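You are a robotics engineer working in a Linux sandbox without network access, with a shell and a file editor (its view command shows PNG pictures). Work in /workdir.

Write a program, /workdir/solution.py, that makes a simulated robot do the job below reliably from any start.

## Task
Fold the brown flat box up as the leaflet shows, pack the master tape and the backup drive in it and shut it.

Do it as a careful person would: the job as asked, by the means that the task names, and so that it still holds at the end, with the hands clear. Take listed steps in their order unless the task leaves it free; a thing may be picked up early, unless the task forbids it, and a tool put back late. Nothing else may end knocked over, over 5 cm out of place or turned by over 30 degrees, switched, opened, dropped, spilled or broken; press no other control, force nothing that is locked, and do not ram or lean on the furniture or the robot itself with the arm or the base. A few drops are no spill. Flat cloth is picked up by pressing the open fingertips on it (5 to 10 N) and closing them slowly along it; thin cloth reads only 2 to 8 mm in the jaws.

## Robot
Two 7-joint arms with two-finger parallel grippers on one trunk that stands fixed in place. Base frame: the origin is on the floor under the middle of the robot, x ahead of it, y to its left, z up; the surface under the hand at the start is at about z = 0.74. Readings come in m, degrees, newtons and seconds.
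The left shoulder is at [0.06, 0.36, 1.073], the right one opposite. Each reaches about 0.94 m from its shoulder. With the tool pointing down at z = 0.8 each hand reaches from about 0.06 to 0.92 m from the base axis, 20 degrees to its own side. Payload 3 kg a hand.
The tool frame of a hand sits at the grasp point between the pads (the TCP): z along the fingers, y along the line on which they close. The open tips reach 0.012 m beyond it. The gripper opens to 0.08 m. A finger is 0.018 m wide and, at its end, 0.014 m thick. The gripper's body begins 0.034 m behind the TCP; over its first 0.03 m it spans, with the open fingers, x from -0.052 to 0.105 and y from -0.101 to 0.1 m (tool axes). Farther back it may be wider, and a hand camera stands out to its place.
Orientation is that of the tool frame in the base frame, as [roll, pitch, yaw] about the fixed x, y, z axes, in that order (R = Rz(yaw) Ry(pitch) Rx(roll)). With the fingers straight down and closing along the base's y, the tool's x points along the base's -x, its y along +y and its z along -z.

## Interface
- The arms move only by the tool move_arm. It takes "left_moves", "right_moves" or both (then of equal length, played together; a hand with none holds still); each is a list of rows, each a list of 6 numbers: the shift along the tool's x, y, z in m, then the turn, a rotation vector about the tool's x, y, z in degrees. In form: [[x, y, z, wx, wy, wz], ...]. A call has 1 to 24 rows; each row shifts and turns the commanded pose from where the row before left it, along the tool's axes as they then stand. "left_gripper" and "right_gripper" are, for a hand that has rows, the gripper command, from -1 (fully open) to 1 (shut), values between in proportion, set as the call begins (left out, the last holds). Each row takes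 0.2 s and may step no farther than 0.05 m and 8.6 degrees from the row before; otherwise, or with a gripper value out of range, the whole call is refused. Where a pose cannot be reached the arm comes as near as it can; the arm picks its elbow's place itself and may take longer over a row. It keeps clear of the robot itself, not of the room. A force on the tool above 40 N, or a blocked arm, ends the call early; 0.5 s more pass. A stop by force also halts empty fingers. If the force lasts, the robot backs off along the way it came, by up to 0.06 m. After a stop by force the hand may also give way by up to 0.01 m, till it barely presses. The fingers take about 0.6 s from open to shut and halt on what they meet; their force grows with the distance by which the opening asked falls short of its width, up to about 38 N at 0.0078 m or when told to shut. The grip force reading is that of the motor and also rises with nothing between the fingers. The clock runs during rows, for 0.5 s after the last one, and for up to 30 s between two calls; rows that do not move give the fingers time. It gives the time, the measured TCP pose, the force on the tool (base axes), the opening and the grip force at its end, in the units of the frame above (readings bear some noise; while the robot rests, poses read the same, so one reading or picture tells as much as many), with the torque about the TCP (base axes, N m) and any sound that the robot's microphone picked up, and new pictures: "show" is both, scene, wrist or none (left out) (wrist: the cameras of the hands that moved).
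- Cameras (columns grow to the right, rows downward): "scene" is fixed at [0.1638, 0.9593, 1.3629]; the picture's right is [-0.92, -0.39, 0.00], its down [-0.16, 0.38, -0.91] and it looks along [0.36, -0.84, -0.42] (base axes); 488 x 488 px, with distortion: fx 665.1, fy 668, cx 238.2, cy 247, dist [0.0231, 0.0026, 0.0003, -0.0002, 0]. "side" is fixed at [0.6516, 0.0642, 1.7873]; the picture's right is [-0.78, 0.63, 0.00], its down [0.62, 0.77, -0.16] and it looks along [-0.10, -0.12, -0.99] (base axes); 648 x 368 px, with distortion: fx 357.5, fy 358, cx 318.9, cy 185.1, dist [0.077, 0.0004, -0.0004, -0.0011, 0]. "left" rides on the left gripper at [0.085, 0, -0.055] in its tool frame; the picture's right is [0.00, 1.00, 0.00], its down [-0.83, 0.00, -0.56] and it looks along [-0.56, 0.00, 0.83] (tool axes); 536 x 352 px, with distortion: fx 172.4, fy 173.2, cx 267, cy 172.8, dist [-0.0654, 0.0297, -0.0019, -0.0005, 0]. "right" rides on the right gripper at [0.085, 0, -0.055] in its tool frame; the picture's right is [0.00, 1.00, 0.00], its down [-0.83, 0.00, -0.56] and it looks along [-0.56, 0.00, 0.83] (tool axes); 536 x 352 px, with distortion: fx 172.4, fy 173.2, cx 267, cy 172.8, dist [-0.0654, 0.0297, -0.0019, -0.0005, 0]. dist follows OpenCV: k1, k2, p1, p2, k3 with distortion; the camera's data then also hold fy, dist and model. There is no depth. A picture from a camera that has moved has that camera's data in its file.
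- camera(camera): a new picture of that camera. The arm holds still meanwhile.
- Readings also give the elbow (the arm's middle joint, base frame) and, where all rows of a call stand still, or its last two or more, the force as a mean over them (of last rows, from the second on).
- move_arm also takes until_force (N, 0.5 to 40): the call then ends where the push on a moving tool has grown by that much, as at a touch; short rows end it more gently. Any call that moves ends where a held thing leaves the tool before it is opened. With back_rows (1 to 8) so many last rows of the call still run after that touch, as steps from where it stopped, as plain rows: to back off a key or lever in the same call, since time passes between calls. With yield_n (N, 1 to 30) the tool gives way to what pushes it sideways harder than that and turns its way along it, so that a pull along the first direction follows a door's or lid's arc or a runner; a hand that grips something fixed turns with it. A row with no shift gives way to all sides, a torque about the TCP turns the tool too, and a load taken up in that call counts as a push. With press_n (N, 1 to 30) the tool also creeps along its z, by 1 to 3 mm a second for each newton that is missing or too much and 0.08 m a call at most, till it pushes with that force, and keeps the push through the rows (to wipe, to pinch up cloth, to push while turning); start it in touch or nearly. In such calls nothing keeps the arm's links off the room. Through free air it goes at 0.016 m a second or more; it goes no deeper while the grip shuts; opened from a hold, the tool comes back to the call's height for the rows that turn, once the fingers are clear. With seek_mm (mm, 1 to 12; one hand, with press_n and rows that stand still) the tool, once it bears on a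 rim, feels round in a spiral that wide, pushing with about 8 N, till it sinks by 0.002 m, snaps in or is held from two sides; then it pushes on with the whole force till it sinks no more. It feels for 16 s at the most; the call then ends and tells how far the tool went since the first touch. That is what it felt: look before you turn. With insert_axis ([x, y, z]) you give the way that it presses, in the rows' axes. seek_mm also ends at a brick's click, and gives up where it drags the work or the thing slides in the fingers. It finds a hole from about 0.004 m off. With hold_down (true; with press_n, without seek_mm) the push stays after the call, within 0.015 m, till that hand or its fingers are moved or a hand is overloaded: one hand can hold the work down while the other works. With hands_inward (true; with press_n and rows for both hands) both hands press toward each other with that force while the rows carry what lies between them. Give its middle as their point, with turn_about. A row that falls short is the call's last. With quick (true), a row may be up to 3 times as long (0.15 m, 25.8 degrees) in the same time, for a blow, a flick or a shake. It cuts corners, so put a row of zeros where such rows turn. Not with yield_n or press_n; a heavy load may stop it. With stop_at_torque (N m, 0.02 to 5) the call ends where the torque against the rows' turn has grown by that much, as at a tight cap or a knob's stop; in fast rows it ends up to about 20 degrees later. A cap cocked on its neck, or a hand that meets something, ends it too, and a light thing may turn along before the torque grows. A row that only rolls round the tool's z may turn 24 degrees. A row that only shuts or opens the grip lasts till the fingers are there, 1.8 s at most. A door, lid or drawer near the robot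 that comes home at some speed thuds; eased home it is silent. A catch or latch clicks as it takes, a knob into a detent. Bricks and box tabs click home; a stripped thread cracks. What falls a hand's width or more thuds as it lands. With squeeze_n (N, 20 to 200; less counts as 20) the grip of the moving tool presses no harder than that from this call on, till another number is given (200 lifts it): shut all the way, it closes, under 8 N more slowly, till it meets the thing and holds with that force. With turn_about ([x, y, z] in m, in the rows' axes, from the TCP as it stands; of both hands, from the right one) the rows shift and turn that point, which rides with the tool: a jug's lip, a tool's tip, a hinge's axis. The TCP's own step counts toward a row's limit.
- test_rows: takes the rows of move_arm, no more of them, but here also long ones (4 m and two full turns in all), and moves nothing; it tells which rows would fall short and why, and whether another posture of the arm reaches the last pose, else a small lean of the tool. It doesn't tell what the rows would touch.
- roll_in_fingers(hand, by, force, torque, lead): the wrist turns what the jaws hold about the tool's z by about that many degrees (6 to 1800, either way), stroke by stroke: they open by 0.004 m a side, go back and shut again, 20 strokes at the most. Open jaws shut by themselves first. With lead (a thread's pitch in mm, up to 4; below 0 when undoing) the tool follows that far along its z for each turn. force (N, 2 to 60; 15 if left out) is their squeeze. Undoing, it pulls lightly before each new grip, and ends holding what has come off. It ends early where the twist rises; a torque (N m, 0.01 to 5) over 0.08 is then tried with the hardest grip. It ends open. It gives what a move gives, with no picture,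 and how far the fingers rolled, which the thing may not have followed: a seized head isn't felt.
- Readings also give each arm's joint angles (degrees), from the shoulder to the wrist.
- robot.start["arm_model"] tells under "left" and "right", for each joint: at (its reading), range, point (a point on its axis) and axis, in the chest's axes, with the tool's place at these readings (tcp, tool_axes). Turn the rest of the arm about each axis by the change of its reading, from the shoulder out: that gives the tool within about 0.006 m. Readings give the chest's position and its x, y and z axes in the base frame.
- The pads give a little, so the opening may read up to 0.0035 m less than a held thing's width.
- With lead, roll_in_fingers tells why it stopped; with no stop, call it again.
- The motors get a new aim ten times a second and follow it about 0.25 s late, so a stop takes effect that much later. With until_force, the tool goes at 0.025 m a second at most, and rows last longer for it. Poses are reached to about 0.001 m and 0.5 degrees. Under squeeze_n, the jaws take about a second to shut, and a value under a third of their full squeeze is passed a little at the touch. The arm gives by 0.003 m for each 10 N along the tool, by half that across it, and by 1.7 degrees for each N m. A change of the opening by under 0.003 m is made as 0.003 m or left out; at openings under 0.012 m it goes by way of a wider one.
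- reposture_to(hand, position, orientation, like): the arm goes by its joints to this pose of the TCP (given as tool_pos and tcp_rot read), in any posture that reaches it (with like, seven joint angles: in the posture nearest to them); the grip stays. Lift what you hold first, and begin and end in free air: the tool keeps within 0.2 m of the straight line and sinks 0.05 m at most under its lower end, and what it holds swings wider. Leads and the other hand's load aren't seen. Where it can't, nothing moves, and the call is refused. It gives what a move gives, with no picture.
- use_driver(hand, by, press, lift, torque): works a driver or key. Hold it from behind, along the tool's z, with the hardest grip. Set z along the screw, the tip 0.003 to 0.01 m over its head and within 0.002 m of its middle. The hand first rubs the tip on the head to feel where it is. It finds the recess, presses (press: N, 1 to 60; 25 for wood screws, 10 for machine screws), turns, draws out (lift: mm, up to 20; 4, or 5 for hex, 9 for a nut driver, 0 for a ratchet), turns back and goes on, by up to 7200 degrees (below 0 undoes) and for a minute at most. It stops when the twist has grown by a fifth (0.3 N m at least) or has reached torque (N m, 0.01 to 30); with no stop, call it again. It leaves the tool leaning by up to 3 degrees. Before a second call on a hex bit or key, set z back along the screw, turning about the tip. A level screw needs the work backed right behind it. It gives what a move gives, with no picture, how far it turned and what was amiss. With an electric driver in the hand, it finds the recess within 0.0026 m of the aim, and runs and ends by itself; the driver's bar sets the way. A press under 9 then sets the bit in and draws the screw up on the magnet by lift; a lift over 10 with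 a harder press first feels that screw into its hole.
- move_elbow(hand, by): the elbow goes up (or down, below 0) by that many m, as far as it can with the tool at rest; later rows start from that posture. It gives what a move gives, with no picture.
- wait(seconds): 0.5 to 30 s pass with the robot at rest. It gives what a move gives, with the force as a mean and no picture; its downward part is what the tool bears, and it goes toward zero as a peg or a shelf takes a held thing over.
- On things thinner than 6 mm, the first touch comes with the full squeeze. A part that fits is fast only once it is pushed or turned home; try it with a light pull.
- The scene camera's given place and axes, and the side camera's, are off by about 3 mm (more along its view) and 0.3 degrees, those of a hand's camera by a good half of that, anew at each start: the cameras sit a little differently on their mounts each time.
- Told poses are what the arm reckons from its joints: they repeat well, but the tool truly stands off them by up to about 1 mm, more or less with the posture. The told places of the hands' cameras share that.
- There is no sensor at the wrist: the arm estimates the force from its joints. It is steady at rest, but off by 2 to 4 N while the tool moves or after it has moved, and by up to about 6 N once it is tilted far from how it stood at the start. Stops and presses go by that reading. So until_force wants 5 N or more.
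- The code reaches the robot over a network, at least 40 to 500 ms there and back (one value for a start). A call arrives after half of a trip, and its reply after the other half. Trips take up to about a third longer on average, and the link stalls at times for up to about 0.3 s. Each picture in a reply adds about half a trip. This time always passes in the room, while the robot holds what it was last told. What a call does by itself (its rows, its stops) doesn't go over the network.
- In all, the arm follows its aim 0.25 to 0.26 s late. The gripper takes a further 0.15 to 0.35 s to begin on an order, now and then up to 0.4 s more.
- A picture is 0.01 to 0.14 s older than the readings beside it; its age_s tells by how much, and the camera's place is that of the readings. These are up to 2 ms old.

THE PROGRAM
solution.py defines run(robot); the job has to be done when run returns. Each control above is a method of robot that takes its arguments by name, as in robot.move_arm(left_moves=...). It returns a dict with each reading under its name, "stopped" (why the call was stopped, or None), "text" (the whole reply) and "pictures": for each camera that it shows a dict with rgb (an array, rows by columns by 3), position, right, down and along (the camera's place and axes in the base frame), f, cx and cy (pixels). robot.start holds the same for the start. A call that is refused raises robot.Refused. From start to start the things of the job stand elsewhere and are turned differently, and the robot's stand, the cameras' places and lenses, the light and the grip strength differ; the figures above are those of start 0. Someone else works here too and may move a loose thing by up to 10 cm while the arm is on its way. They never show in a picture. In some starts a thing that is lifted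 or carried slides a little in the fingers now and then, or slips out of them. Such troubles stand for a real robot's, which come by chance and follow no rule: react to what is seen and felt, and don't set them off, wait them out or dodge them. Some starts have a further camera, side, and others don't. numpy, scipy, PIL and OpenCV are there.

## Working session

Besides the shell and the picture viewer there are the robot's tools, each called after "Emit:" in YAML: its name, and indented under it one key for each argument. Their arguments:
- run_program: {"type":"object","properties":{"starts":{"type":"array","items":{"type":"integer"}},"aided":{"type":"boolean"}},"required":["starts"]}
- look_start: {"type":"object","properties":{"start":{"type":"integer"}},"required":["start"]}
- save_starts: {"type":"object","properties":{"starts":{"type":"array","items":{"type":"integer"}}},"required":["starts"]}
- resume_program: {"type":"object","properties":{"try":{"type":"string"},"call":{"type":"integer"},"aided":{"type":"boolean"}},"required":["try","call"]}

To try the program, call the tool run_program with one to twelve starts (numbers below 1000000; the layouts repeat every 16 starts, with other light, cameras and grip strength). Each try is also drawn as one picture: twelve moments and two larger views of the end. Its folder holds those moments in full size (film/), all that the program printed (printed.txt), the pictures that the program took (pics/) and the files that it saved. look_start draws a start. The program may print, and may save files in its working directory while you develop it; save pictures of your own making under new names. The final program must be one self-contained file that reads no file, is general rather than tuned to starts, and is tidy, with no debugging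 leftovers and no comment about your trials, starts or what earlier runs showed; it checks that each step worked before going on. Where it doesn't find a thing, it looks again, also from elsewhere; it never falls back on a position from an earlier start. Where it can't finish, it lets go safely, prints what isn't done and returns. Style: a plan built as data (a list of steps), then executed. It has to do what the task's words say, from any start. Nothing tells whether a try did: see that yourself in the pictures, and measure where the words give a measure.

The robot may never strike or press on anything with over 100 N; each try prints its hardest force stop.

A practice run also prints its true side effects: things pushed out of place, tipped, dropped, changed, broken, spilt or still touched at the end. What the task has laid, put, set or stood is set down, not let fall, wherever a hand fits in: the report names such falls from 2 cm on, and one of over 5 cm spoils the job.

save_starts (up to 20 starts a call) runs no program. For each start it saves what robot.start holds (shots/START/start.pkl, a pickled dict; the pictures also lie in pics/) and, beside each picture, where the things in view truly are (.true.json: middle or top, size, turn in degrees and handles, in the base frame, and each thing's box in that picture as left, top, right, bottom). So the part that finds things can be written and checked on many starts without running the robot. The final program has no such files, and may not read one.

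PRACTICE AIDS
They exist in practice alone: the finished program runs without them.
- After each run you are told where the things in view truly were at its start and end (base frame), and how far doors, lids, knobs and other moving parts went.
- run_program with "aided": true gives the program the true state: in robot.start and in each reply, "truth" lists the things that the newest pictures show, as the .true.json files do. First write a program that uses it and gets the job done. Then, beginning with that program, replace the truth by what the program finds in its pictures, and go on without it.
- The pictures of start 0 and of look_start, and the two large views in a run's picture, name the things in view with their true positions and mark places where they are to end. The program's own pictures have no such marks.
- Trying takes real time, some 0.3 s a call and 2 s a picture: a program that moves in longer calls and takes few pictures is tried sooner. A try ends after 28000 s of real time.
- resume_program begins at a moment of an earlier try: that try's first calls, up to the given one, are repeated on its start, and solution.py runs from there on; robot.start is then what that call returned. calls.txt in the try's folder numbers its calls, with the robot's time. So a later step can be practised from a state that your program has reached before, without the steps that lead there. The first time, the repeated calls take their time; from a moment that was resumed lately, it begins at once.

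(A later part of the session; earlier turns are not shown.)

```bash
            raise Trouble(f'the {self.name} hand fell short')
        return False

    def move(self, *poses, **options):
        """Go through free air, and make up for what the hand is off at the end."""
        self.go(*poses, **options)
        twist = Rotation.from_matrix(self.pose.axes.T @ self.aim.axes).magnitude()
        if np.linalg.norm(self.pose.p - self.aim.p) > 1.5 or math.degrees(twist) > 1:
            self.aim = self.pose
            self.go(poses[-1])

    def shift(self, by, **options):
        return self.go(Pose(self.aim.p + by, self.aim.axes), **options)

    def fly(self, pose, wall):
        """Go to the pose by the joints, so that the arm arrives in a known posture."""
        try:
            stopped = self.link.call(
                'reposture_to', hand=self.name, position=(pose.p / 1000).tolist(),
                orientation=Rotation.from_matrix(pose.axes).as_euler('xyz', degrees=True).tolist(),
                like=self.arm.posture(pose, wall).tolist())['stopped']
        except Trouble:
            return self.move(pose)
        self.aim = self.pose if stopped else pose
        if stopped:
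            raise Trouble(f'the {self.name} hand {stopped}')

    def stay(self, rows, jaws=None, **options):
        self.send(np.zeros((rows, 6)), jaws, **options)

    def open(self, width):
        """Bring the empty jaws to this width."""
        for _ in range(4):
            if abs(self.opening - width) < 3:
                return
            self.stay(2, width, squeeze_n=200)
        if abs(self.opening - width) >= 3:
            raise Trouble(f'the {self.name} jaws are held up')

    def grasp(self, squeeze):
        """Shut the jaws until they stand still, and give their opening."""
        self.stay(3, 0, squeeze_n=squeeze)
        for _ in range(4):
            before = self.opening
            self.stay(1)
            if before - self.opening < 0.5:
                break
        return self.opening

    def touch(self, depth=16):
        """Sink until the hand meets something."""
        if not self.shift(-UP * depth, step=3, until_force=6):
            raise Trouble(f'the {self.name} hand met nothing')

    def bear(self, force):
        """Lean on what is under the hand with this force."""
        for _ in range(6):
            missing = force - self.reading('force')[2]
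            if abs(missing) < 2.5:
                return
            self.shift(-UP * np.clip(missing / 3.3, -6, 6), step=2)


E
cat > 5_job.py <<'E'
# ----------------------------------------------------------------------------------- the workplace

SURE = 0.55  # the share of its edges that a view has to bear out for a thing to count as found
SURVEY = [{LEFT: stance((350, 230, 370), 180), RIGHT: stance((350, -230, 370), 180)},
          {LEFT: stance((620, 240, 340), 90), RIGHT: stance((620, -200, 340), 270)},
          {LEFT: stance((520, 330, 340), 140), RIGHT: stance((450, -380, 340), 230)},
          {LEFT: stance((700, 150, 340), 30), RIGHT: stance((700, -150, 340), 330)}]
HOME = {LEFT: stance((480, 340, ALOFT), 90), RIGHT: stance((480, -340, ALOFT), 270)}
WORK_YAWS = range(-115, -54, 5)


class Job:
    """The two hands, the things and what is known of them."""

    def __init__(self, robot):
        self.link = Link(robot)
        self.hands = {name: Hand(self.link, name) for name in (LEFT, RIGHT)}
        self.box, self.goods = new_box(), {name: new_goods(name) for name in GOODS}
        self.room, self.lane, self.carrying = None, False, False
        self.level(740)

    def level(self, z):
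        self.z, self.table = z, Frame(0, 0, 0, z)
        for thing in (self.box, *self.goods.values()):
            thing.state['z'] = z

    def lid_hulls(self):
        """The back wall and the lid, if they stand high."""
        hulls = list(itertools.compress(self.box.hulls(self.box.state), self.box.hanging_on(['back wall'])))
        return hulls if max(hull[:, 2].max() for hull in hulls) > self.z + 70 else []

    def in_box(self, thing):
        x, y, _ = self.box.frame.local(Pose(thing.frame.origin, np.eye(3))).p
        return self.box.state['left side'] > 45 and abs(x) < 80 and abs(y) < 70

    # Getting about

    def rise(self, hand, height=HOVER):
        if hand.aim.p[2] < self.z + height - 2:
            hand.move(raised(hand.aim, self.z + height))

    def travel(self, hand, pose):
        """Take the hand to a pose in free air, high enough to clear what lies on the way."""
        if np.linalg.norm(hand.aim.p - pose.p) < 25 and np.trace(hand.aim.axes.T @ pose.axes) > 2.98:
            return hand.move(pose) if np.linalg.norm(hand.aim.p - pose.p) > 3 else None
        tight = not self.room or self.lid_hulls()
        tight = tight or self.room.read(self.room.tall, np.linspace(hand.aim.p, pose.p, 12)).min() < 170
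        height = ALOFT if tight else HOVER
        self.rise(hand, height)
        hand.fly(raised(pose, max(pose.p[2], self.z + height)), self.room.wall if self.room else -650)
        if hand.aim.p[2] > pose.p[2] + 1:
            hand.move(pose)

    def go_home(self, name):
        self.travel(self.hands[name], self.table(HOME[name]))

    def stage(self, poses):
        """Bring these hands to these poses in the box's frame, and a hand that has none out of the way."""
        poses = {name: self.box.frame(pose) for name, pose in poses.items()}
        for name in self.hands:
            rival = OTHER[name]
            way = np.linspace(self.hands[rival].aim.p, poses[rival].p, 12) if rival in poses else np.inf
            if name not in poses or np.linalg.norm(np.atleast_2d(way - self.hands[name].aim.p)[:, :2], axis=1).min() < 185:
                self.go_home(name)
        for name, pose in poses.items():
            self.travel(self.hands[name], pose)
        return [self.hands[name] for name in poses]

    def let_go(self):
        """Put down what is carried, open the jaws and draw both hands back."""
        for hand in self.hands.values():
            hand.aim = hand.pose
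            with suppress(Trouble):
                if self.carrying and hand.name == LEFT:
                    hand.touch(hand.aim.p[2] - self.z)
            with suppress(Trouble):
                if hand.aim.p[2] < self.z + HOVER - 10:
                    hand.shift(UP * 4, step=2, jaws=hand.opening + 12, squeeze_n=200)
                    hand.shift(-hand.aim.axes[:, 2] * 50, step=10)
        self.carrying = False
        for name in self.hands:
            with suppress(Trouble):
                self.go_home(name)

    # Looking

    def believe(self, thing, views, creases=None, radius=120, turn=24):
        """Take over what the views show of a thing, if they show it well."""
        inside = thing is not self.box and self.in_box(thing)
        thing.state['z'] = self.z + 3 * inside
        state, share = recognise(thing, views, creases, radius, turn, CARD if inside else TABLE)
        if share > SURE:
            thing.state = state
        return share > SURE

    def survey(self, things, creases=None, rounds=1):
        """Look at the table from high up, from more and more places, until these things are found."""
        views = []
        for count, poses in enumerate(SURVEY, 1):
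            for name, pose in poses.items():
                self.travel(self.hands[name], self.table(pose))
            views += [hand.view() for hand in self.hands.values()]
            if count >= rounds and all(self.believe(t, views, creases, 900, 180) for t in things):
                return views
            if count > rounds:
                views = views[2:]
        raise Trouble('not found: ' + ', '.join(thing.name for thing in things))

    def look(self, *hands, creases=None):
        """Find the box, and the angles of these creases, from where the hands are, or else from high up."""
        if not self.believe(self.box, [hand.view() for hand in hands], creases):
            self.survey([self.box], creases)
            return False
        return True

    def approach(self, poses):
        """Stage the hands, and look until the box is seen to be where they expect it."""
        for _ in range(4):
            before, hands = self.box.place, self.stage(poses)
            if self.look(hands[0]) and np.linalg.norm((self.box.place - before) * (1, 1, 3)) < 25:
                return (self.box.frame, *hands)
        raise Trouble('the box does not stay where it is')

    # Finding room

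    def best_place(self, needs, near):
        """The place that has room for the first of these needs, and for as many of the next as may be."""
        places = np.r_[[near], self.room.places(WORK_YAWS)]
        margins = np.array([self.room.margins(n, places).min(1) for n in needs[:6]])
        if margins[0, 0] > min(0, margins[0].max() - 8) and abs(wrap(near[2] + 85)) < 36:
            return near
        lasting = np.clip(np.minimum.accumulate(margins[:, 1:]), -10, 20)
        way = np.linalg.norm(places[1:, :2] - near[:2], axis=1) + 3 * abs(places[1:, 2] + 90)
        return places[1:][(3 * np.minimum(margins[0, 1:], 15) + lasting.sum(0) / 2 - way / 30).argmax()]

    def make_room(self, needs):
        """Slide the box to where there is room for the work ahead."""
        loose = [thing for thing in self.goods.values() if not self.in_box(thing)]
        self.room.mind(low=footprint([thing.hulls(thing.state)[0] for thing in loose], 15))
        for _ in range(6):
            goal = self.best_place(needs, self.box.place)
            if np.array_equal(goal, self.box.place):
                return
            self.slide(goal, packed=len(loose) < len(self.goods))
        raise Trouble('the box does not get to a place with room')

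    def slide(self, goal, packed):
        """Move the box: by a side wall if it is packed, or else by two fingertips pressed on its base."""
        way, _ = self.room.route(Needs((), outline(self.box, self.box.state), [(0, 30)]), self.box.place, goal)
        grips = [(name, side_grip(SIDE[name], -38, 30, 25)) if packed else (name, stance((0, 40, 3), facing))
                 for facing in (-90, 90) for name in self.hands]
        name, grip = max(grips, key=lambda g: min(self.room.margins(Needs([g]), way).min(), 30) - g[1].axes[1, 0])
        frame, hand = self.approach({name: raised(grip, HOVER)})
        if np.linalg.norm(self.box.place[:2] - way[0, :2]) > 60:
            return
        if packed:
            clamp(hand, frame(grip))
        else:
            land(hand, frame(grip), 80, 13)
        poses = [raised(Frame(*place, self.z)(grip), hand.aim.p[2]) for place in way]
        hand.go(*poses, step=8, turn=2, **({} if packed else {'press_n': 13}))
        hand.open(44 if packed else 80)
        self.box.state.update(zip(('x', 'y', 'yaw'), way[-1]))
        self.rise(hand)
        self.look(hand)


def side_grip(side, y, lean=22, height=17):
    """The jaws astride a side wall, the wrist leaning towards the nearer end of the box."""
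    return stance((86.5 * side, y, height), 90 * np.sign(y), (0, lean * np.sign(y)))


def clamp(hand, pose):
    hand.open(44)
    hand.move(raised(pose, max(hand.aim.p[2], pose.p[2])), pose)
    if not 0.8 < hand.grasp(200) < 7:
        raise Trouble(f'the {hand.name} hand has no wall in its jaws')


def land(hand, pose, opening, force):
    """Put the fingertips down at a pose and lean on them."""
    hand.open(opening)
    hand.move(raised(pose, hand.aim.p[2]), raised(pose, pose.p[2] + 8))
    hand.touch()
    hand.bear(force)


E
cat > 6_act.py <<'E'
# ----------------------------------------------------------------------------------------- actions

class Action:
    """Something to do. It names the poses that take the most room and the angles that it is to leave."""
    stances = ()    # pairs of a hand and a pose in the box's frame
    feet = ()       # points of the box's frame that need the table under them
    goal = {}       # crease: (least, most)
    finished = False

    def done(self, job):
        if self.goal:
            return all(least <= job.box.state[name] <= most for name, (least, most) in self.goal.items())
        return self.finished


class Survey(Action):
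    """Find the blank, the goods, the table's edge and everything that has to be kept clear of."""

    def run(self, job):
        things = [job.box, *job.goods.values()]
        for hand in job.hands.values():
            hand.open(80)
            job.rise(hand, ALOFT + 40)
        for thing in things:
            thing.state.update(x=550, y=0)
        views = job.survey(things, rounds=2)
        spread = {'x': 10, 'y': 10, 'yaw': 5, 'z': 20}
        job.box.state = fit(job.box, job.box.state, views, spread, job.box.hanging_on(['base']), (6, 3, 2))
        job.level(job.box.state['z'])
        shoulders = {name: hand.arm.points[0] - UP * job.z for name, hand in job.hands.items()}
        job.room = Room(views, job.box, job.goods.values(), shoulders)
        self.finished = True


class FeelTable(Action):
    """Touch the blank to learn the table's height."""

    def run(self, job):
        grips = [(name, stance((0, 40, 3), facing)) for facing in (-90, 90) for name in job.hands]
        name, grip = max(grips, key=lambda g: job.room.margin(Needs([g]), job.box.place))
        frame, hand = job.approach({name: raised(grip, HOVER)})
        land(hand, frame(grip), 80, 12)
        job.level(hand.pose.p[2] - TIP[2] - 2.7)
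        job.rise(hand)
        self.finished = True


class Calibrate(Action):
    """See the flat blank from two opposite sides, to learn how a hand's camera sits on its mount."""

    def __init__(self, hand):
        self.hand = hand
        self.stances = [(hand, stance((0, -20, 150), -90)), (hand, stance((0, 110, 150), 90))]

    def run(self, job):
        box, views = job.box, []
        for _, pose in self.stances:
            _, hand = job.approach({self.hand: pose})
            views.append(hand.view())
        everything = box.hanging_on(['base'])
        hand.lens.mount = np.zeros(6)
        state = fit(box, box.state, views, {'x': 10, 'y': 10, 'yaw': 5}, everything, (8, 5, 3, 2), lens=hand.lens)
        self.finished = min(support(box, state, [view], everything).mean() for view in views) > SURE
        if self.finished:
            box.state = state
        else:
            hand.lens.mount = np.zeros(6)


class PanelAction(Action):
    """Work on one panel whose parent lies flat, at the place `along` its crease."""

    def __init__(self, hand, name, along, goal):
        self.hand, self.name, self.along, self.goal = hand, name, along, {name: goal}
        self.panel = PANELS[name]
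        self.out = heading(self.panel.out)
        self.depth = (np.array(self.panel.outline) @ self.out[:2]).max() - self.panel.hinge

    def spot(self, beyond, z):
        return self.out * (self.panel.hinge + beyond) + abs(heading(self.panel.out + 90)) * self.along + UP * z

    def toe(self, beyond, z, lean=15):
        return stance(self.spot(beyond, z), self.panel.out, self.out * lean, TOE)

    def viewpoint(self):
        return raised(self.toe(self.depth + 6, 7), HOVER)


class Pry(PanelAction):
    """Lift the edge of a flat panel off the table, so that a finger fits under it.

    One finger stands on the parent, the other one's pad squeezes the edge, and the hand rolls over
    the standing finger.
    """

    def __init__(self, hand, name, along, least=16, strokes=(8, 8, 8, 6)):
        super().__init__(hand, name, along, (least, 180))
        self.strokes = strokes
        facing = -90 if self.panel.out in (0, 180) else 90 - 90 * SIDE[hand]
        self.start = stance(self.spot(self.depth - 35, 1.5), facing, self.out * 2.4)
        rolled = stance(self.spot(self.depth - 45, 20), facing, self.out * -28)
        self.view = front_view() if name == 'inner wall' else self.viewpoint()
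        self.stances = [(hand, self.start), (hand, rolled), (hand, self.view)]
        self.feet = [self.spot(self.depth - 65, 0)[:2], (0, 30)]

    def run(self, job):
        frame, hand = job.approach({self.hand: raised(self.start, HOVER)})
        hand.open(80)
        start = frame(self.start)
        hand.move(raised(start, hand.aim.p[2]), raised(start, start.p[2] + 10))
        hand.touch(18)
        inner = -np.sign(self.start.axes[:, 1] @ self.out)  # the standing finger's side, in the tool's y
        with suppress(Trouble):
            hand.send([[0, inner * 0.002, 0, 0, 0, 0]] * 2, 75, squeeze_n=20)
            hand.send([[0, 0, 0, inner * 1.7, 0, 0]] + [[0] * 6] * 5, press_n=21)
            for count, angle in enumerate(self.strokes):
                rolls = [0.1, 0.1] + [angle / 4] * 4 if count == 0 else [angle / 3] * 3
                hand.send([[0, 0, 0, inner * roll, 0, 0] for roll in rolls], 0, squeeze_n=20, press_n=21,
                          turn_about=[0, float(inner * (hand.opening / 2 + 4) / 1000), 0.012])
                if hand.reading('grip_force') < 3:
                    break
        with suppress(Trouble):
            hand.shift(-inner * hand.aim.axes[:, 1] * 3 + UP * 10, step=5, jaws=hand.opening + 3)
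        away = frame.axes @ self.out
        hand.go(Pose(hand.aim.p + away * 12 + UP * 10, hand.aim.axes),
                Pose(hand.aim.p + away * 16 + UP * 70, hand.aim.axes), step=15)
        job.stage({self.hand: self.view})
        job.look(hand, creases={self.name: (0, 60)})


class Crease(PanelAction):
    """Fold a pried panel far beyond its angle, so that it springs back to about that.

    The other hand holds the parent down at `hold`, with its camera towards `hold_facing`.
    """

    def __init__(self, hand, name, along, goal, peak, hold, hold_facing, press=0):
        super().__init__(hand, name, along, goal)
        self.peak, self.press = peak, press
        self.hold = stance((*hold, 3), hold_facing, heading(hold_facing) * 12, HEEL)
        self.stances = [(hand, self.toe(self.depth + 6, 7)), (hand, self.arc(peak)), (OTHER[hand], self.hold)]
        self.feet = [self.spot(-30, 0)[:2], self.hold.p[:2]]

    def arc(self, angle):
        radius = self.depth - np.interp(angle, (100, 125), (9, 7))
        return self.toe(radius * cos(angle) + 1.5 * sin(angle), 1.5 + radius * sin(angle) - 1.5 * cos(angle),
                        np.interp(angle, (100, 160), (15, 2)))

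    def run(self, job):
        frame, hand, holder = job.approach({self.hand: self.viewpoint(), OTHER[self.hand]: raised(self.hold, HOVER)})
        depth, clear = self.depth, min(75, 0.56 * self.peak - 18)
        hand.open(0)
        land(holder, frame(self.hold), 80, 23)
        hand.move(frame(self.viewpoint()), frame(self.toe(depth + 6, 7)))
        path = [self.toe(depth - 3, 7), self.toe(0.73 * depth, 0.68 * depth - 8)]
        path += [self.arc(angle) for angle in [*np.arange(50, self.peak - 5, 15), self.peak]]
        hand.go(*map(frame, path), step=7)
        if self.press:
            hand.stay(10, press_n=self.press)
        path = [self.arc(angle) for angle in [*np.arange(self.peak - 15, clear, -15), clear]]
        hand.go(*map(frame, path + [self.toe(depth * cos(clear) + 8, depth + 14)]), step=8)
        hand.move(frame(self.viewpoint()))
        job.rise(holder)
        job.look(hand, creases={self.name: (0, 125)})
        if 45 < job.box.state[self.name] < self.goal[self.name][0]:
            self.peak = min(self.peak + 6, 174)


class TurnEar(Action):
    """Swing an ear into the box, beyond square, while the other hand holds its side wall upright."""

    def __init__(self, side, end):
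        self.name, self.side = f'{side} {end} ear', SIDE[side]
        self.end, self.hand = (-1, side) if end == 'front' else (1, OTHER[side])
        self.goal = {self.name: (72, 110)}
        self.grip = side_grip(self.side, -42 * self.end)
        self.view = stance((60 * self.side, 135 * self.end, HOVER), 90 * self.end)
        self.stances = [(self.hand, self.push(-50, 10)), (self.hand, self.push(168)), (self.hand, self.view),
                        (OTHER[self.hand], self.grip)]
        self.feet = [(0, 10)]

    def push(self, angle, gap=0, z=24):
        radius, back = 34 - 2 * self.end, 1.5 + 14.5 * abs(cos(angle)) + 9 * abs(sin(angle)) + gap
        x, y = 86.5 - radius * sin(angle) + back * cos(angle), 73 + radius * cos(angle) + back * sin(angle)
        return stance((x * self.side, y * self.end, z), 90 * self.end, (0, 10 * self.end))

    def run(self, job):
        waiting = raised(side_grip(self.side, -75 * self.end), HOVER)
        frame, hand, holder = job.approach({self.hand: self.view, OTHER[self.hand]: waiting})
        hand.open(0)
        clamp(holder, frame(self.grip))
        hand.move(frame(self.push(-50, 10, 80)), frame(self.push(-50, 10)))
        hand.go(*[frame(self.push(angle)) for angle in (-50, -25, 0, 22, 45, 68, 90, 112, 135, 168)], step=8)
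        hand.go(*[frame(self.push(angle)) for angle in (135, 112, 90, 75)], frame(self.push(75, z=75)), step=12)
        hand.move(frame(self.view))
        holder.open(44)
        holder.move(frame(raised(self.grip, 80)), frame(waiting))
        job.look(hand, creases={self.name: (0, 130)})


def front_view():
    return stance((45, -125, HOVER), 0)


class FrontAction(Action):
    """Work on the front wall with the right hand's outer finger, while the left hand holds the box."""
    grip = side_grip(-1, 42)

    @staticmethod
    def finger(y, z, lean, opening=62):
        return stance((45, y, z), 0, (0, -lean), (0, opening / 2, 12))

    def begin(self, job):
        frame, hand, holder = job.approach({RIGHT: front_view(), LEFT: raised(self.grip, HOVER)})
        hand.open(62)
        clamp(holder, frame(self.grip))
        return frame, hand, holder


class RollFront(FrontAction):
    """Raise the front wall and bend the inner wall over, so that the jaws can straddle the two."""
    goal = {'front wall': (12, 65), 'inner wall': (65, 115)}
    feet = [(0, -10)]

    def __init__(self):
        self.stances = [(RIGHT, self.finger(-176, 10, 25)), (RIGHT, self.bend(20, 180)), (LEFT, self.grip)]

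    def bend(self, wall, inner):
        """The finger on the inner wall, with the front wall and the inner wall at these slopes."""
        y = -76.5 - 49.5 * cos(wall) - 31 * cos(inner) - 1.5 * sin(inner)
        z = 1.5 + 49.5 * sin(wall) + 31 * sin(inner) - 1.5 * cos(inner)
        return self.finger(y, z, np.interp(inner, (70, 140, 180), (28, 22, 0)))

    def run(self, job):
        frame, hand, holder = self.begin(job)
        hand.move(frame(self.finger(-176, HOVER - 30, 25)), frame(self.finger(-176, 10, 25)))
        slopes = ((0, 50), (0, 68), (3, 85), (15, 102), (30, 118), (45, 132), (58, 143), (45, 140), (32, 146),
                  (24, 162), (20, 174), (18, 184))
        hand.go(frame(self.finger(-158, 10, 28)), *[frame(self.bend(*s)) for s in slopes], step=5, turn=4)
        slopes = ((20, 165), (22, 145), (23, 125), (23, 105), (20, 85))
        hand.go(*[frame(self.bend(*s)) for s in slopes], frame(self.finger(-140, 85, 25)), step=8)
        hand.move(frame(front_view()))
        holder.open(44)
        job.rise(holder)
        job.look(hand, creases={'front wall': (0, 50), 'inner wall': (20, 110)})


class LockFront(FrontAction):
    """Pinch the inner wall down over the ears and press the wall's top until the tabs click home."""
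    goal = {'front wall': (84, 95), 'wall top': (75, 100)}
    feet = [(-50, -80), (45, -73)]
    thumb = stance((-50, -73, 52), 180, (-15, 0))

    def __init__(self):
        self.stances = [(RIGHT, self.finger(-146, 12, 30)), (RIGHT, self.wall(86, 40)), (LEFT, self.grip),
                        (LEFT, self.thumb)]

    def wall(self, angle, lean, opening=62, radius=36):
        return self.finger(-76.5 - radius * cos(angle) - 1.5 * sin(angle),
                           1.5 + radius * sin(angle) - 1.5 * cos(angle), lean, opening)

    def run(self, job):
        frame, hand, holder = self.begin(job)
        hand.move(frame(self.finger(-146, HOVER - 30, 30)), frame(self.finger(-146, 10, 30)))
        path = [self.finger(-120, 10, 30)] + [self.wall(*a) for a in ((27, 30), (40, 33), (55, 36), (70, 38), (86, 40))]
        hand.go(*map(frame, path), step=7)
        for lean, opening, radius in ((40, 40, 36), (18, 33, 32), (4, 26, 27), (0, 18, 22), (0, 12, 17)):
            hand.go(frame(self.wall(87, lean, opening, radius)), step=4, turn=4)
            hand.stay(2, opening)
        hand.go(frame(stance((45, -73, 19), 0)), step=3, jaws=0, squeeze_n=20)
        hand.stay(4)
        holder.open(44)
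        job.rise(holder, 110)
        holder.move(frame(stance((-150, 0, 110), 180, (-15, 0))), jaws=0)
        land(holder, frame(self.thumb), 0, 30)
        clicks = job.link.clicks
        for _ in range(6):
            hand.stay(4, 13.5)
            holder.bear(33)
            hand.stay(5, 0, squeeze_n=20)
            if job.link.clicks >= clicks + 2:
                break
        hand.stay(4, 13.5)
        holder.move(frame(raised(self.thumb, 90)), frame(stance((-150, 0, HOVER), 180)))
        hand.open(30)
        hand.move(raised(hand.aim, job.z + 90), frame(front_view()))
        job.box.state.update({'front wall': 89, 'wall top': 88, 'inner wall': 92})
        job.look(hand, creases={'front wall': (45, 90)})
        if job.box.state['front wall'] < 84:
            job.box.state['wall top'] = 35


def on_lid(wall, lid, along, off):
    """The y and z of a point that lies `along` the lid and `off` its inner face, at these two angles."""
    slope = wall + lid
    return (76.5 + 43 * cos(wall) + along * cos(slope) - off * sin(slope),
            1.5 + 43 * sin(wall) + along * sin(slope) + off * cos(slope))


LID_VIEW = stance((-150, 60, 260), 180)


class RaiseLid(Action):
    """Take the lid by its left wing and swing the back wall upright. Both spring back half way."""
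    goal = {'back wall': (30, 65), 'lid': (10, 50)}
    feet = [(0, 10), (0, 190)]
    grip = side_grip(1, -38, 30, 25)

    def __init__(self):
        self.stances = [(LEFT, self.wing(0, 0)), (LEFT, self.wing(88, 17)), (RIGHT, self.grip)]

    @staticmethod
    def wing(wall, lid):
        return stance((-80.5, *on_lid(wall, lid, 70, 20)), 90, (0, -0.48 * (wall + lid)), (0, 0, 0))

    def run(self, job):
        now = job.box.state['back wall'], job.box.state['lid']
        waiting = Pose(self.wing(*now).p - self.wing(*now).axes[:, 2] * 110, self.wing(*now).axes)
        frame, hand, holder = job.approach({LEFT: waiting, RIGHT: raised(self.grip, HOVER)})
        hand.open(36)
        clamp(holder, frame(self.grip))
        hand.move(frame(waiting), frame(self.wing(*now)))
        if not 0.8 < hand.grasp(20) < 7:
            raise Trouble('the wing is not in the jaws')
        path = [a for a in ((2, 10), (5, 22), (10, 35), (18, 45), (30, 47)) if sum(a) > sum(now)]
        path += [(45, 45), (58, 38), (70, 30), (80, 23), (88, 17), (75, 29), (60, 44), (45, 60), (46, 48), (47, 38)]
        hand.go(*[frame(self.wing(*a)) for a in path], step=12)
        job.box.state.update({'back wall': 42, 'lid': 26})
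        hand.open(36)
        hand.shift(-hand.aim.axes[:, 2] * 60 - frame.axes[:, 0] * 8, step=15)
        hand.shift(-frame.axes[:, 0] * 60)
        holder.open(44)
        job.rise(holder)
        job.stage({LEFT: LID_VIEW})
        job.look(hand, creases={'back wall': (25, 55), 'lid': (10, 45)})


class Carry(Action):
    """Take one of the goods somewhere with the left hand."""

    def __init__(self, name):
        self.name, self.size = name, GOODS[name]

    def needs(self, thing, grip):
        return Needs([(LEFT, grip)], outline(thing, {}))

    def take(self, job):
        """Grasp the thing across its width, where the fingers have most room; gives the grip."""
        thing, hand, width = job.goods[self.name], job.hands[LEFT], self.size.width
        others = [other.hulls(other.state)[0] for other in job.goods.values() if other is not thing]
        job.room.mind(low=footprint(others), tall=footprint(job.lid_hulls()))
        job.go_home(RIGHT)
        for _ in range(4):
            before = thing.place
            grips = [stance((x, 0, 4), facing) for facing in (0, 180) for x in (0, -10, 10, -18, 18)]
            grip = max(grips, key=lambda g: np.minimum(job.room.margins(Needs([(LEFT, g)]), thing.place[None]),
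                                                       (0, 20, 0, 40)).sum() - abs(g.p[0]) / 3)
            job.travel(hand, thing.frame(raised(grip, HOVER)))
            hand.open(80)
            if not job.believe(thing, [hand.view()], turn=30):
                job.survey([thing])
            elif np.linalg.norm((thing.place - before) * (1, 1, 1)) < 12:
                break
        else:
            raise Trouble(f'the {self.name} does not stay where it is')
        hand.open(width + (7 if job.in_box(thing) else 14))
        hand.move(thing.frame(raised(grip, HOVER)), thing.frame(raised(grip, grip.p[2] + 24)))
        if hand.go(thing.frame(grip), step=4, until_force=7) and hand.pose.p[2] > job.z + grip.p[2] + 7:
            raise Trouble(f'a finger came down on something beside the {self.name}')
        if abs(hand.grasp(30) - width) > 4:
            raise Trouble(f'the {self.name} is not in the jaws')
        job.carrying = True
        return grip

    def bring(self, job, grip, goal, floor):
        """Carry the thing low over the table, or just over the box's wall, and set it down on `floor`."""
        thing, hand = job.goods[self.name], job.hands[LEFT]
        way, _ = job.room.route(self.needs(thing, grip), thing.place, goal, (0.1, 1, 1, 1))
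        way = np.r_[[thing.place], way]
        walled = job.box.state['left side'] > 45
        heights = np.interp(np.linalg.norm(way[:, :2] - job.box.place[:2], axis=1), (190, 230), (LOW + 24 * walled, LOW))
        poses = [Frame(*place, job.z + height)(grip) for place, height in zip(way, heights)]
        try:
            hand.move(*poses, raised(poses[-1], job.z + floor + grip.p[2] + 8), step=25, turn=6)
        finally:
            job.carrying = hand.opening > self.size.width - 6
            thing.state.update(zip(('x', 'y', 'yaw'), min(way, key=lambda p: np.linalg.norm(p[:2] - hand.pose.p[:2]))))
        if not job.carrying:
            raise Trouble(f'the {self.name} slipped out')
        hand.shift(-UP * 11, step=3, until_force=6)
        hand.stay(4, self.size.width + 7, squeeze_n=200)
        job.carrying = False

    def check(self, job):
        thing, hand = job.goods[self.name], job.hands[LEFT]
        job.rise(hand)
        hand.open(80)
        if not job.believe(thing, [hand.view()], radius=40):
            job.survey([thing])


class Clear(Carry):
    """Move one of the goods out of the lane in which the box is going to be folded."""

    def done(self, job):
        thing = job.goods[self.name]
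        return not (job.lane & footprint(thing.hulls(thing.state))).any()

    def run(self, job):
        thing, grip = job.goods[self.name], self.take(job)
        others = [other.hulls(other.state)[0] for other in job.goods.values() if other is not thing]
        job.room.mind(low=footprint(others, 10) | job.lane)
        places = job.room.places(range(0, 360, 30))
        ring = outline(thing, {})
        margins = job.room.margins(Needs([(LEFT, grip)], ring, ring), places).min(1)
        way = np.linalg.norm(places[:, :2] - thing.place[:2], axis=1)
        goal = places[(np.minimum(margins, 20) - way / 50 - 4 * abs(cos(places[:, 2]))).argmax()]
        job.room.mind(low=footprint(others))
        self.bring(job, grip, goal, 0)
        self.check(job)


class Pack(Carry):
    """Lay one of the goods on the base at `x`; then push it on to `rest` to make room for the other."""
    feet = [(-75, -60), (75, -60), (0, 60)]

    def __init__(self, name, x, rest):
        super().__init__(name)
        self.x, self.rest = x, rest
        self.stances = [(LEFT, stance((x, 0, 7), -90))]

    def done(self, job):
        thing = job.goods[self.name]
        corners = (thing.hulls(thing.state)[0] - job.box.frame.origin) @ job.box.frame.axes
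        return (abs(corners[:, :2] - (0, 2)) < (77, 63)).all() and abs(corners[:, 0].mean() - self.rest) < 7

    def run(self, job):
        thing, hand = job.goods[self.name], job.hands[LEFT]
        job.approach({LEFT: LID_VIEW})
        grip = self.take(job)
        frame = job.box.frame
        facing = tool_angles(grip.axes, 90)[0]
        self.bring(job, grip, vec(*frame(stance((self.x, 0, 0), 0)).p[:2], job.box.state['yaw'] - 90 - facing), 3)
        if self.rest != self.x:
            start, end = (x + self.size.width / 2 + 14.5 for x in (self.x + 6, self.rest))
            job.rise(hand, 75)
            hand.open(0)
            hand.move(frame(stance((start, 0, 63), -90)), frame(stance((start, 0, 8), -90)))
            hand.go(*[frame(stance((x, 0, 8), -90)) for x in (end, end + 6)], step=5)
            thing.state.update(zip('xy', frame(stance((self.rest, 0, 0), 0)).p))
        self.check(job)


class Shut(Action):
    """Push the back wall up and the lid over, tuck the flap in behind the front wall and press the lid home.

    The left fingers stand behind the back wall and the hand's body bows over onto the lid. The right
    fingers stop the box from sliding, and then tuck the flap.
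    """
    goal = {'back wall': (85, 95), 'lid': (86, 96)}
    feet = [(-75, -60), (75, -60), (0, 60)]

    def __init__(self):
        self.stances = [(LEFT, self.behind(42, 10, 28, 85)), (LEFT, self.behind(90, 41, -27)),
                        (RIGHT, self.before(-110, 80)), (RIGHT, self.before(-90, 30))]

    @staticmethod
    def behind(wall, reach, lean, gap=0):
        y, z = on_lid(wall, 0, 0, 0)
        return stance((0, y + 2 + gap, z), 90, (0, lean), (-9, 0, 12 - reach))

    @staticmethod
    def before(y, z):
        return stance((0, y, z), -90, (0, -38), TOE)

    def run(self, job):
        job.approach({LEFT: LID_VIEW})
        wall, lid = job.box.state['back wall'], job.box.state['lid']
        gap = max(25, on_lid(wall, lid, 143, 0)[0] - on_lid(wall, 0, 0, 0)[0] + 35)
        start = self.behind(wall, 10, 28, gap)
        frame, stop, hand = job.approach({RIGHT: raised(self.before(-110, 80), HOVER), LEFT: raised(start, 240)})
        stop.open(60)
        hand.open(0)
        stop.move(frame(self.before(-90, 80)), frame(self.before(-90, 30)))
        stop.go(frame(self.before(-78.5, 30)), step=4)
        hand.move(frame(raised(start, 240)), frame(start), step=25)
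        hand.go(frame(self.behind(wall, 10, 28, 10)), step=15)
        path = ((wall + 5, 10, 28), (58, 10, 26), (70, 12, 20), (85, 15, 5, -1), (90, 20, 0, -2), (90, 32, -15, -3))
        hand.go(*[frame(self.behind(*a)) for a in path if a[0] > wall], step=5, turn=3)
        stop.go(frame(self.before(-96, 30)), frame(self.before(-96, 72)), step=10)
        stop.go(*[frame(self.before(*a)) for a in ((-82, 72), (-76, 67.5), (-69, 63.5), (-62.5, 62.5))], step=3)
        hand.go(frame(self.behind(90, 35.5, -19.5, -3)), step=2, turn=1)
        stop.go(frame(self.before(-85, 66)), frame(self.before(-110, 80)), step=6)
        hand.go(frame(self.behind(90, 40.5, -26.3, -3)), step=2, turn=1.5)
        hand.go(*[frame(self.behind(*a)) for a in ((90, 35, -19, -3), (90, 30, -12, 6), (90, 20, 0, 30))], step=4)
        job.box.state.update({'back wall': 90, 'lid': 90, 'flap': 88})
        job.stage({LEFT: LID_VIEW})
        job.look(hand, creases={'back wall': (45, 90), 'lid': (30, 90)})


E
cat > 7_plan.py <<'E'
# ---------------------------------------------------------------------------------------- the plan

# A step is tried up to `tries` times. If it `follows` on the step before, that one is done again
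# whenever its result has been lost.
Step = namedtuple('Step', 'title action follows tries', defaults=(False, 4))


class MarkLane(Action):
    """Mark the strip of the table that the folding will take, and the blank's way there."""

    def __init__(self, plan):
        self.plan = plan

    def run(self, job):
        job.room.mind()
        goal = job.best_place(needs_of([s for s in self.plan if s.action.stances]), job.box.place)
        way, _ = job.room.route(Needs((), outline(job.box, job.box.state), [(0, 30)]), job.box.place, goal)
        states = [{**job.box.state, 'x': x, 'y': y, 'yaw': yaw} for x, y, yaw in way]
        job.lane = footprint([np.concatenate(job.box.hulls(state)) for state in states], 30)
        job.lane |= abs(GRID[..., 1] - goal[1]) < 200
        self.finished = True


def make_plan():
    plan = [Step('look over the table', Survey()), Step('feel the height of the table', FeelTable())]
    plan += [Step('choose where to fold', MarkLane(plan))]
    plan += [Step(f'move the {name} out of the way', Clear(name), tries=5) for name in GOODS]
    plan += [Step(f'calibrate the {hand} camera', Calibrate(hand)) for hand in (LEFT, RIGHT)]
    for hand in (LEFT, RIGHT):
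        name, x = f'{hand} side', -58 * SIDE[hand]
        plan += [Step(f'pry up the {name}', Pry(hand, name, 0), tries=7),
                 Step(f'fold up the {name}', Crease(hand, name, -25, (85, 106), 163, (x, 22), 90 + 90 * SIDE[hand]), True)]
    plan += [Step(f'turn in the {side} {end} ear', TurnEar(side, end))
             for side in (LEFT, RIGHT) for end in ('front', 'back')]
    plan += [Step('pry up the inner wall', Pry(RIGHT, 'inner wall', 0, least=26), tries=7),
             Step('raise the front wall', RollFront(), True),
             Step('lock the inner wall in its slots', LockFront(), True)]
    for hand in (LEFT, RIGHT):
        name, x = f'{hand} wing', -55 * SIDE[hand]
        plan += [Step(f'pry up the {name}', Pry(hand, name, 185, strokes=(8, 8, 8)), tries=7),
                 Step(f'fold up the {name}', Crease(hand, name, 190, (87, 106), 165, (x, 190), 90 + 90 * SIDE[hand], 14), True)]
    plan += [Step('pry up the flap', Pry(LEFT, 'flap', 0, strokes=(8, 8, 8)), tries=7),
             Step('fold up the flap', Crease(LEFT, 'flap', -40, (48, 72), 118, (0, 105), -90), True),
             Step('raise the back wall', RaiseLid()),
             Step('pack the master tape', Pack('master tape', -26, -44), tries=5),
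             Step('pack the backup drive', Pack('backup drive', 31, 31), tries=5),
             Step('shut the lid', Shut())]
    return plan


def needs_of(steps, box=new_box()):
    """The room that each of these steps takes, with the box as the steps before it leave it."""
    angles, needs = dict(box.state), []
    for step in steps:
        needs.append(Needs(step.action.stances, outline(box, angles), step.action.feet))
        angles.update({name: min(least + 8, most) for name, (least, most) in step.action.goal.items()})
    return needs


def execute(job, plan):
    """Do the steps in their order, each until it is seen to have worked; gives those that are left."""
    tries, index = Counter(), 0
    while index < len(plan):
        step = plan[index]
        if step.action.done(job):
            index += 1
            continue
        if step.follows and not plan[index - 1].action.done(job):
            index -= 1
            continue
        if tries[index] == step.tries:
            break
        tries[index] += 1
        print(step.title)
        try:
            if step.action.stances:
                job.make_room(needs_of([s for s in plan[index:] if s.action.stances], job.box))
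            step.action.run(job)
        except Trouble as trouble:
            print(f'  {trouble}')
            job.let_go()
            with suppress(Trouble):
                if job.room:
                    job.survey([job.box], {name: (0, 110) for name in step.action.goal})
    return plan[index:]


def run(robot):
    job, left = Job(robot), make_plan()
    try:
        left = execute(job, left)
    finally:
        job.let_go()
        print('not done: ' + '; '.join(step.title for step in left) if left else 'the box is packed and shut')
E
cat > dev.py <<'E'

# ======================================================================== practice hooks
import pickle, time, traceback
np.set_printoptions(precision=1, suppress=True, linewidth=220)
LOG = open('log.txt', 'w'); D = type('D', (), dict(n=0, truth={}, job=None, looks=[], t0=time.time()))
def log(*a): print(D.n, *a, file=LOG, flush=True)
_print = print
def print(*a, **k):
    if 'file' in k: return _print(*a, **k)
    log('##', *a, '[%.0fs]' % D.job.link.last['time_s'] if D.job else ''); _print(*a) if str(a[0]).startswith(('not done', 'the box is', '  ')) else None
ABBR = {'right side':'RS','left side':'LS','right back ear':'RBE','left back ear':'LBE','right front ear':'RFE','left front ear':'LFE','back wall':'BW','lid':'LID','flap':'LF','right wing':'RW','left wing':'LW','front wall':'FW','wall top':'WT','inner wall':'IW'}
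def truth_of(ts):
    o = {}
    for t in ts:
        n = t['name']
        if n == 'brown flat box' or n in GOODS:
            o.setdefault('box' if n[1] == 'r' else n, {}).update(x=t['centre'][0]*1000, y=t['centre'][1]*1000, yaw=t['yaw'], tilt=t['tilt'], cz=t['centre'][2]*1000)
        elif 'now' in t:
            k = n[15:].replace('lid wing', 'wing').replace('lid flap', 'flap')
            if k in ABBR: o.setdefault('box', {})[k] = t['now']
    return o
_call = Link.call
def call(self, control, **kw):
    D.n += 1
    try: r = _call(self, control, **kw)
    except Trouble as e: log('  REFUSED', str(e)[:200]); raise
    if control == 'camera':
        for k, v in truth_of(r.get('truth', [])).items(): D.truth.setdefault(k, {}).update(v)
    if r.get('stopped') and 'until_force' not in kw: log('  STOP', r['stopped'][:110])
    for l in r['text'].split('\n'):
        if 'heard' in l: log('  SND', l[:80])
    if control == 'reposture_to' and VERBOSE: log('  fly', kw['hand'], vec(*kw['position'])*1000, vec(*r[kw['hand']+'_joint angles']).round(), vec(*r[kw['hand']+'_elbow'])*1000)
    if control == 'move_arm':
        y = r['right_elbow'][1]*1000
        if D.job and D.job.room and y < D.job.room.wall+95: log('  ELBOW', y)
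    return r
Link.call = call
_init = Job.__init__
def init(self, robot):
    if 'arm_model' not in robot.start: robot.start['arm_model'] = AM['arm_model']
    _init(self, robot); D.job = self
Job.__init__ = init
_rec = recognise
def recognise(thing, views, creases=None, radius=120, turn=24, ground=TABLE):
    t0 = time.time(); s, q = _rec(thing, views, creases, radius, turn, ground); T = dict(D.truth.get(thing.name, {})); o = []
    if 'x' in T:
        dy = wrap(s['yaw']-T['yaw']) if thing.name == 'box' else wrap(2*(s['yaw']-T['yaw']))/2
        o += ['err', vec(s['x']-T['x'], s['y']-T['y'], dy), 't%g' % T['tilt'] if T['tilt'] else '']
    o += ['%s %.0f/%.0f' % (ABBR[k], s[k], T.get(k, -99)) for k in ABBR if k in s and (k in (creases or {}) or abs(s[k]-T.get(k, s[k])) > 7)]
    log('  see', thing.name[:6], len(views), vec(s['x'], s['y'], wrap(s['yaw'])).round(), 'q%.2f' % q, *o, '%.1fs' % (time.time()-t0) if time.time()-t0 > 4 else '')
    if SAVE:
        pickle.dump(dict(n=D.n, name=thing.name, state=dict(thing.state), creases=creases, radius=radius, turn=turn, ground=ground, truth=T, got=s, q=q,
                         views=[(v.raw, v.lens.mount.copy(), v.lens.table_colour) for v in views]), open('look_%04d_%s.pkl' % (D.n, thing.name[:3]), 'wb'))
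    if CHEAT and 'x' in T and len(views) == 1:
        s = {**s, **{k: v for k, v in T.items() if k in s and k != 'yaw'}, 'yaw': s['yaw']-dy}; q = 1
    return s, q
_vinit = View.__init__
def vinit(self, picture, lens, tool, opening):
    _vinit(self, picture, lens, tool, opening)
    self.raw = ({**picture, 'rgb': cv2.imencode('.png', np.asarray(picture['rgb']))[1]}, tuple(tool), opening)
View.__init__ = vinit
_best = Job.best_place
def best_place(self, needs, near):
    g = _best(self, needs, near)
    if not np.array_equal(g, near): log('  place', near, self.room.margins(needs[0], near[None])[0], '->', g, self.room.margins(needs[0], g[None])[0], vec(*[self.room.margin(n, g) for n in needs[1:6]]).round())
    return g
Job.best_place = best_place
def st(h, tag='', at=TIP):
    p = D.job.box.frame.local(h.pose); log('  ', tag, h.name[0], p.p+p.axes@at, 'F', D.job.box.frame.axes.T@h.reading('force'), 'w%.1f' % h.opening)
def peek(h, tag='', keys=None):
    h.link.call('camera', camera=h.name); T = D.truth['box']
    log('  peek', tag, '%d %d %g' % (T['x'], T['y'], T['yaw']), *['%s=%.0f' % (ABBR[k], T[k]) for k in ABBR if k in T and (ABBR[k] in keys if keys else abs(T[k]) > .5)])
def snapshot(job, index):
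    pickle.dump(dict(n=D.n, index=index, box=job.box.state, goods={k: t.state for k, t in job.goods.items()}, z=job.z, lane=np.packbits(job.lane) if job.lane is not False else None,
                     room=job.room and dict(edge=job.room.edge, wall=job.room.wall, shoulders=job.room.shoulders, fixed_low=np.packbits(job.room.fixed_low), fixed_tall=np.packbits(job.room.fixed_tall)),
                     lens={k: (h.lens.mount, h.lens.table_colour) for k, h in job.hands.items()}, aim={k: tuple(h.aim) for k, h in job.hands.items()}, AM=job.link.robot.start.get('arm_model')), open('snap_%04d.pkl' % D.n, 'wb'))
def restore(job, S):
    un = lambda b: np.unpackbits(b)[:GRID[..., 0].size].reshape(GRID.shape[:2]) > 0
    job.level(S['z']); job.box.state = S['box']; D.n = S['n']
    for k, s in S['goods'].items(): job.goods[k].state = s
    if S['lane'] is not None: job.lane = un(S['lane'])
    job.room = Room.__new__(Room); job.room.__dict__.update(S['room']); job.room.fixed_low = un(S['room']['fixed_low']); job.room.fixed_tall = un(S['room']['fixed_tall']); job.room.mind()
    for k, h in job.hands.items(): h.lens.mount, h.lens.table_colour = S['lens'][k]; h.aim = Pose(*S['aim'][k])
class Halt(BaseException): pass
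def run(robot):
    global AM
    S = pickle.loads(RESUME) if RESUME else None
    if S: AM = {'arm_model': S['AM']}
    job, plan = Job(robot), make_plan(); first = 0
    if S: restore(job, S); first = S['index']
    for i, s in enumerate(plan):
        def wrapd(s=s, i=i, f=s.action.run):
            def g(job):
                if i > LAST: raise Halt
                snapshot(job, i); f(job); log('  ->', s.title, 'OK' if s.action.done(job) else 'NOT OK')
                if i == 0: log('  room edge %.0f wall %.0f z %.1f' % (job.room.edge, job.room.wall, job.z))
                if i == 1: log('  z %.1f' % job.z)
                if isinstance(s.action, Calibrate): log('  mount', job.hands[s.action.hand].lens.mount*(1, 1, 1, 10, 10, 10))
            return g
        s.action.run = wrapd()
    if NOFIX:
        def lg(self): raise Halt
        Job.let_go = lg
    try:
        left = execute(job, plan[first:LAST+1]); snapshot(job, LAST+1-len(left))
        if LAST >= len(plan)-1 or left: job.let_go()
        print('not done: '+left[0].title if left else 'the box is done')
    except Halt: log('halt')
    except Exception: log(traceback.format_exc()); _print('crash')
    log('real %.0fs' % (time.time()-D.t0))
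E
cat > mk.py <<'E'
#!/usr/bin/env python3
# mk.py [final] [KEY=VALUE ...]
import sys,glob,py_compile,os
os.chdir('/workdir/src'); src=''.join(open(f).read() for f in sorted(glob.glob('[1-9]_*.py')))
if 'final' not in sys.argv:
    o=dict(CHEAT='0',SAVE='1',VERBOSE='0',LAST='99',NOFIX='0',RESUME='None',EXTRA=None); o.update(a.split('=',1) for a in sys.argv[1:])
    if o['RESUME']!='None': o['RESUME']=repr(open(glob.glob('/workdir/runs/%s*/snap_%04d.pkl'%(o['RESUME'].split(':')[0],int(o['RESUME'].split(':')[1])))[0],'rb').read())
    ex=o.pop('EXTRA'); src+='\n'+''.join(f'{k} = {v}\n' for k,v in o.items())+open('dev.py').read()+(open(ex).read() if ex else '')
open('../solution.py','w').write(src); py_compile.compile('../solution.py',doraise=True); print(len(src.split('\n')),'lines')
E
chmod +x mk.py; ./mk.py LAST=2 VERBOSE=1 NOFIX=1; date
```

```text
1615 lines
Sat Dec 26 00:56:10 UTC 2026
```

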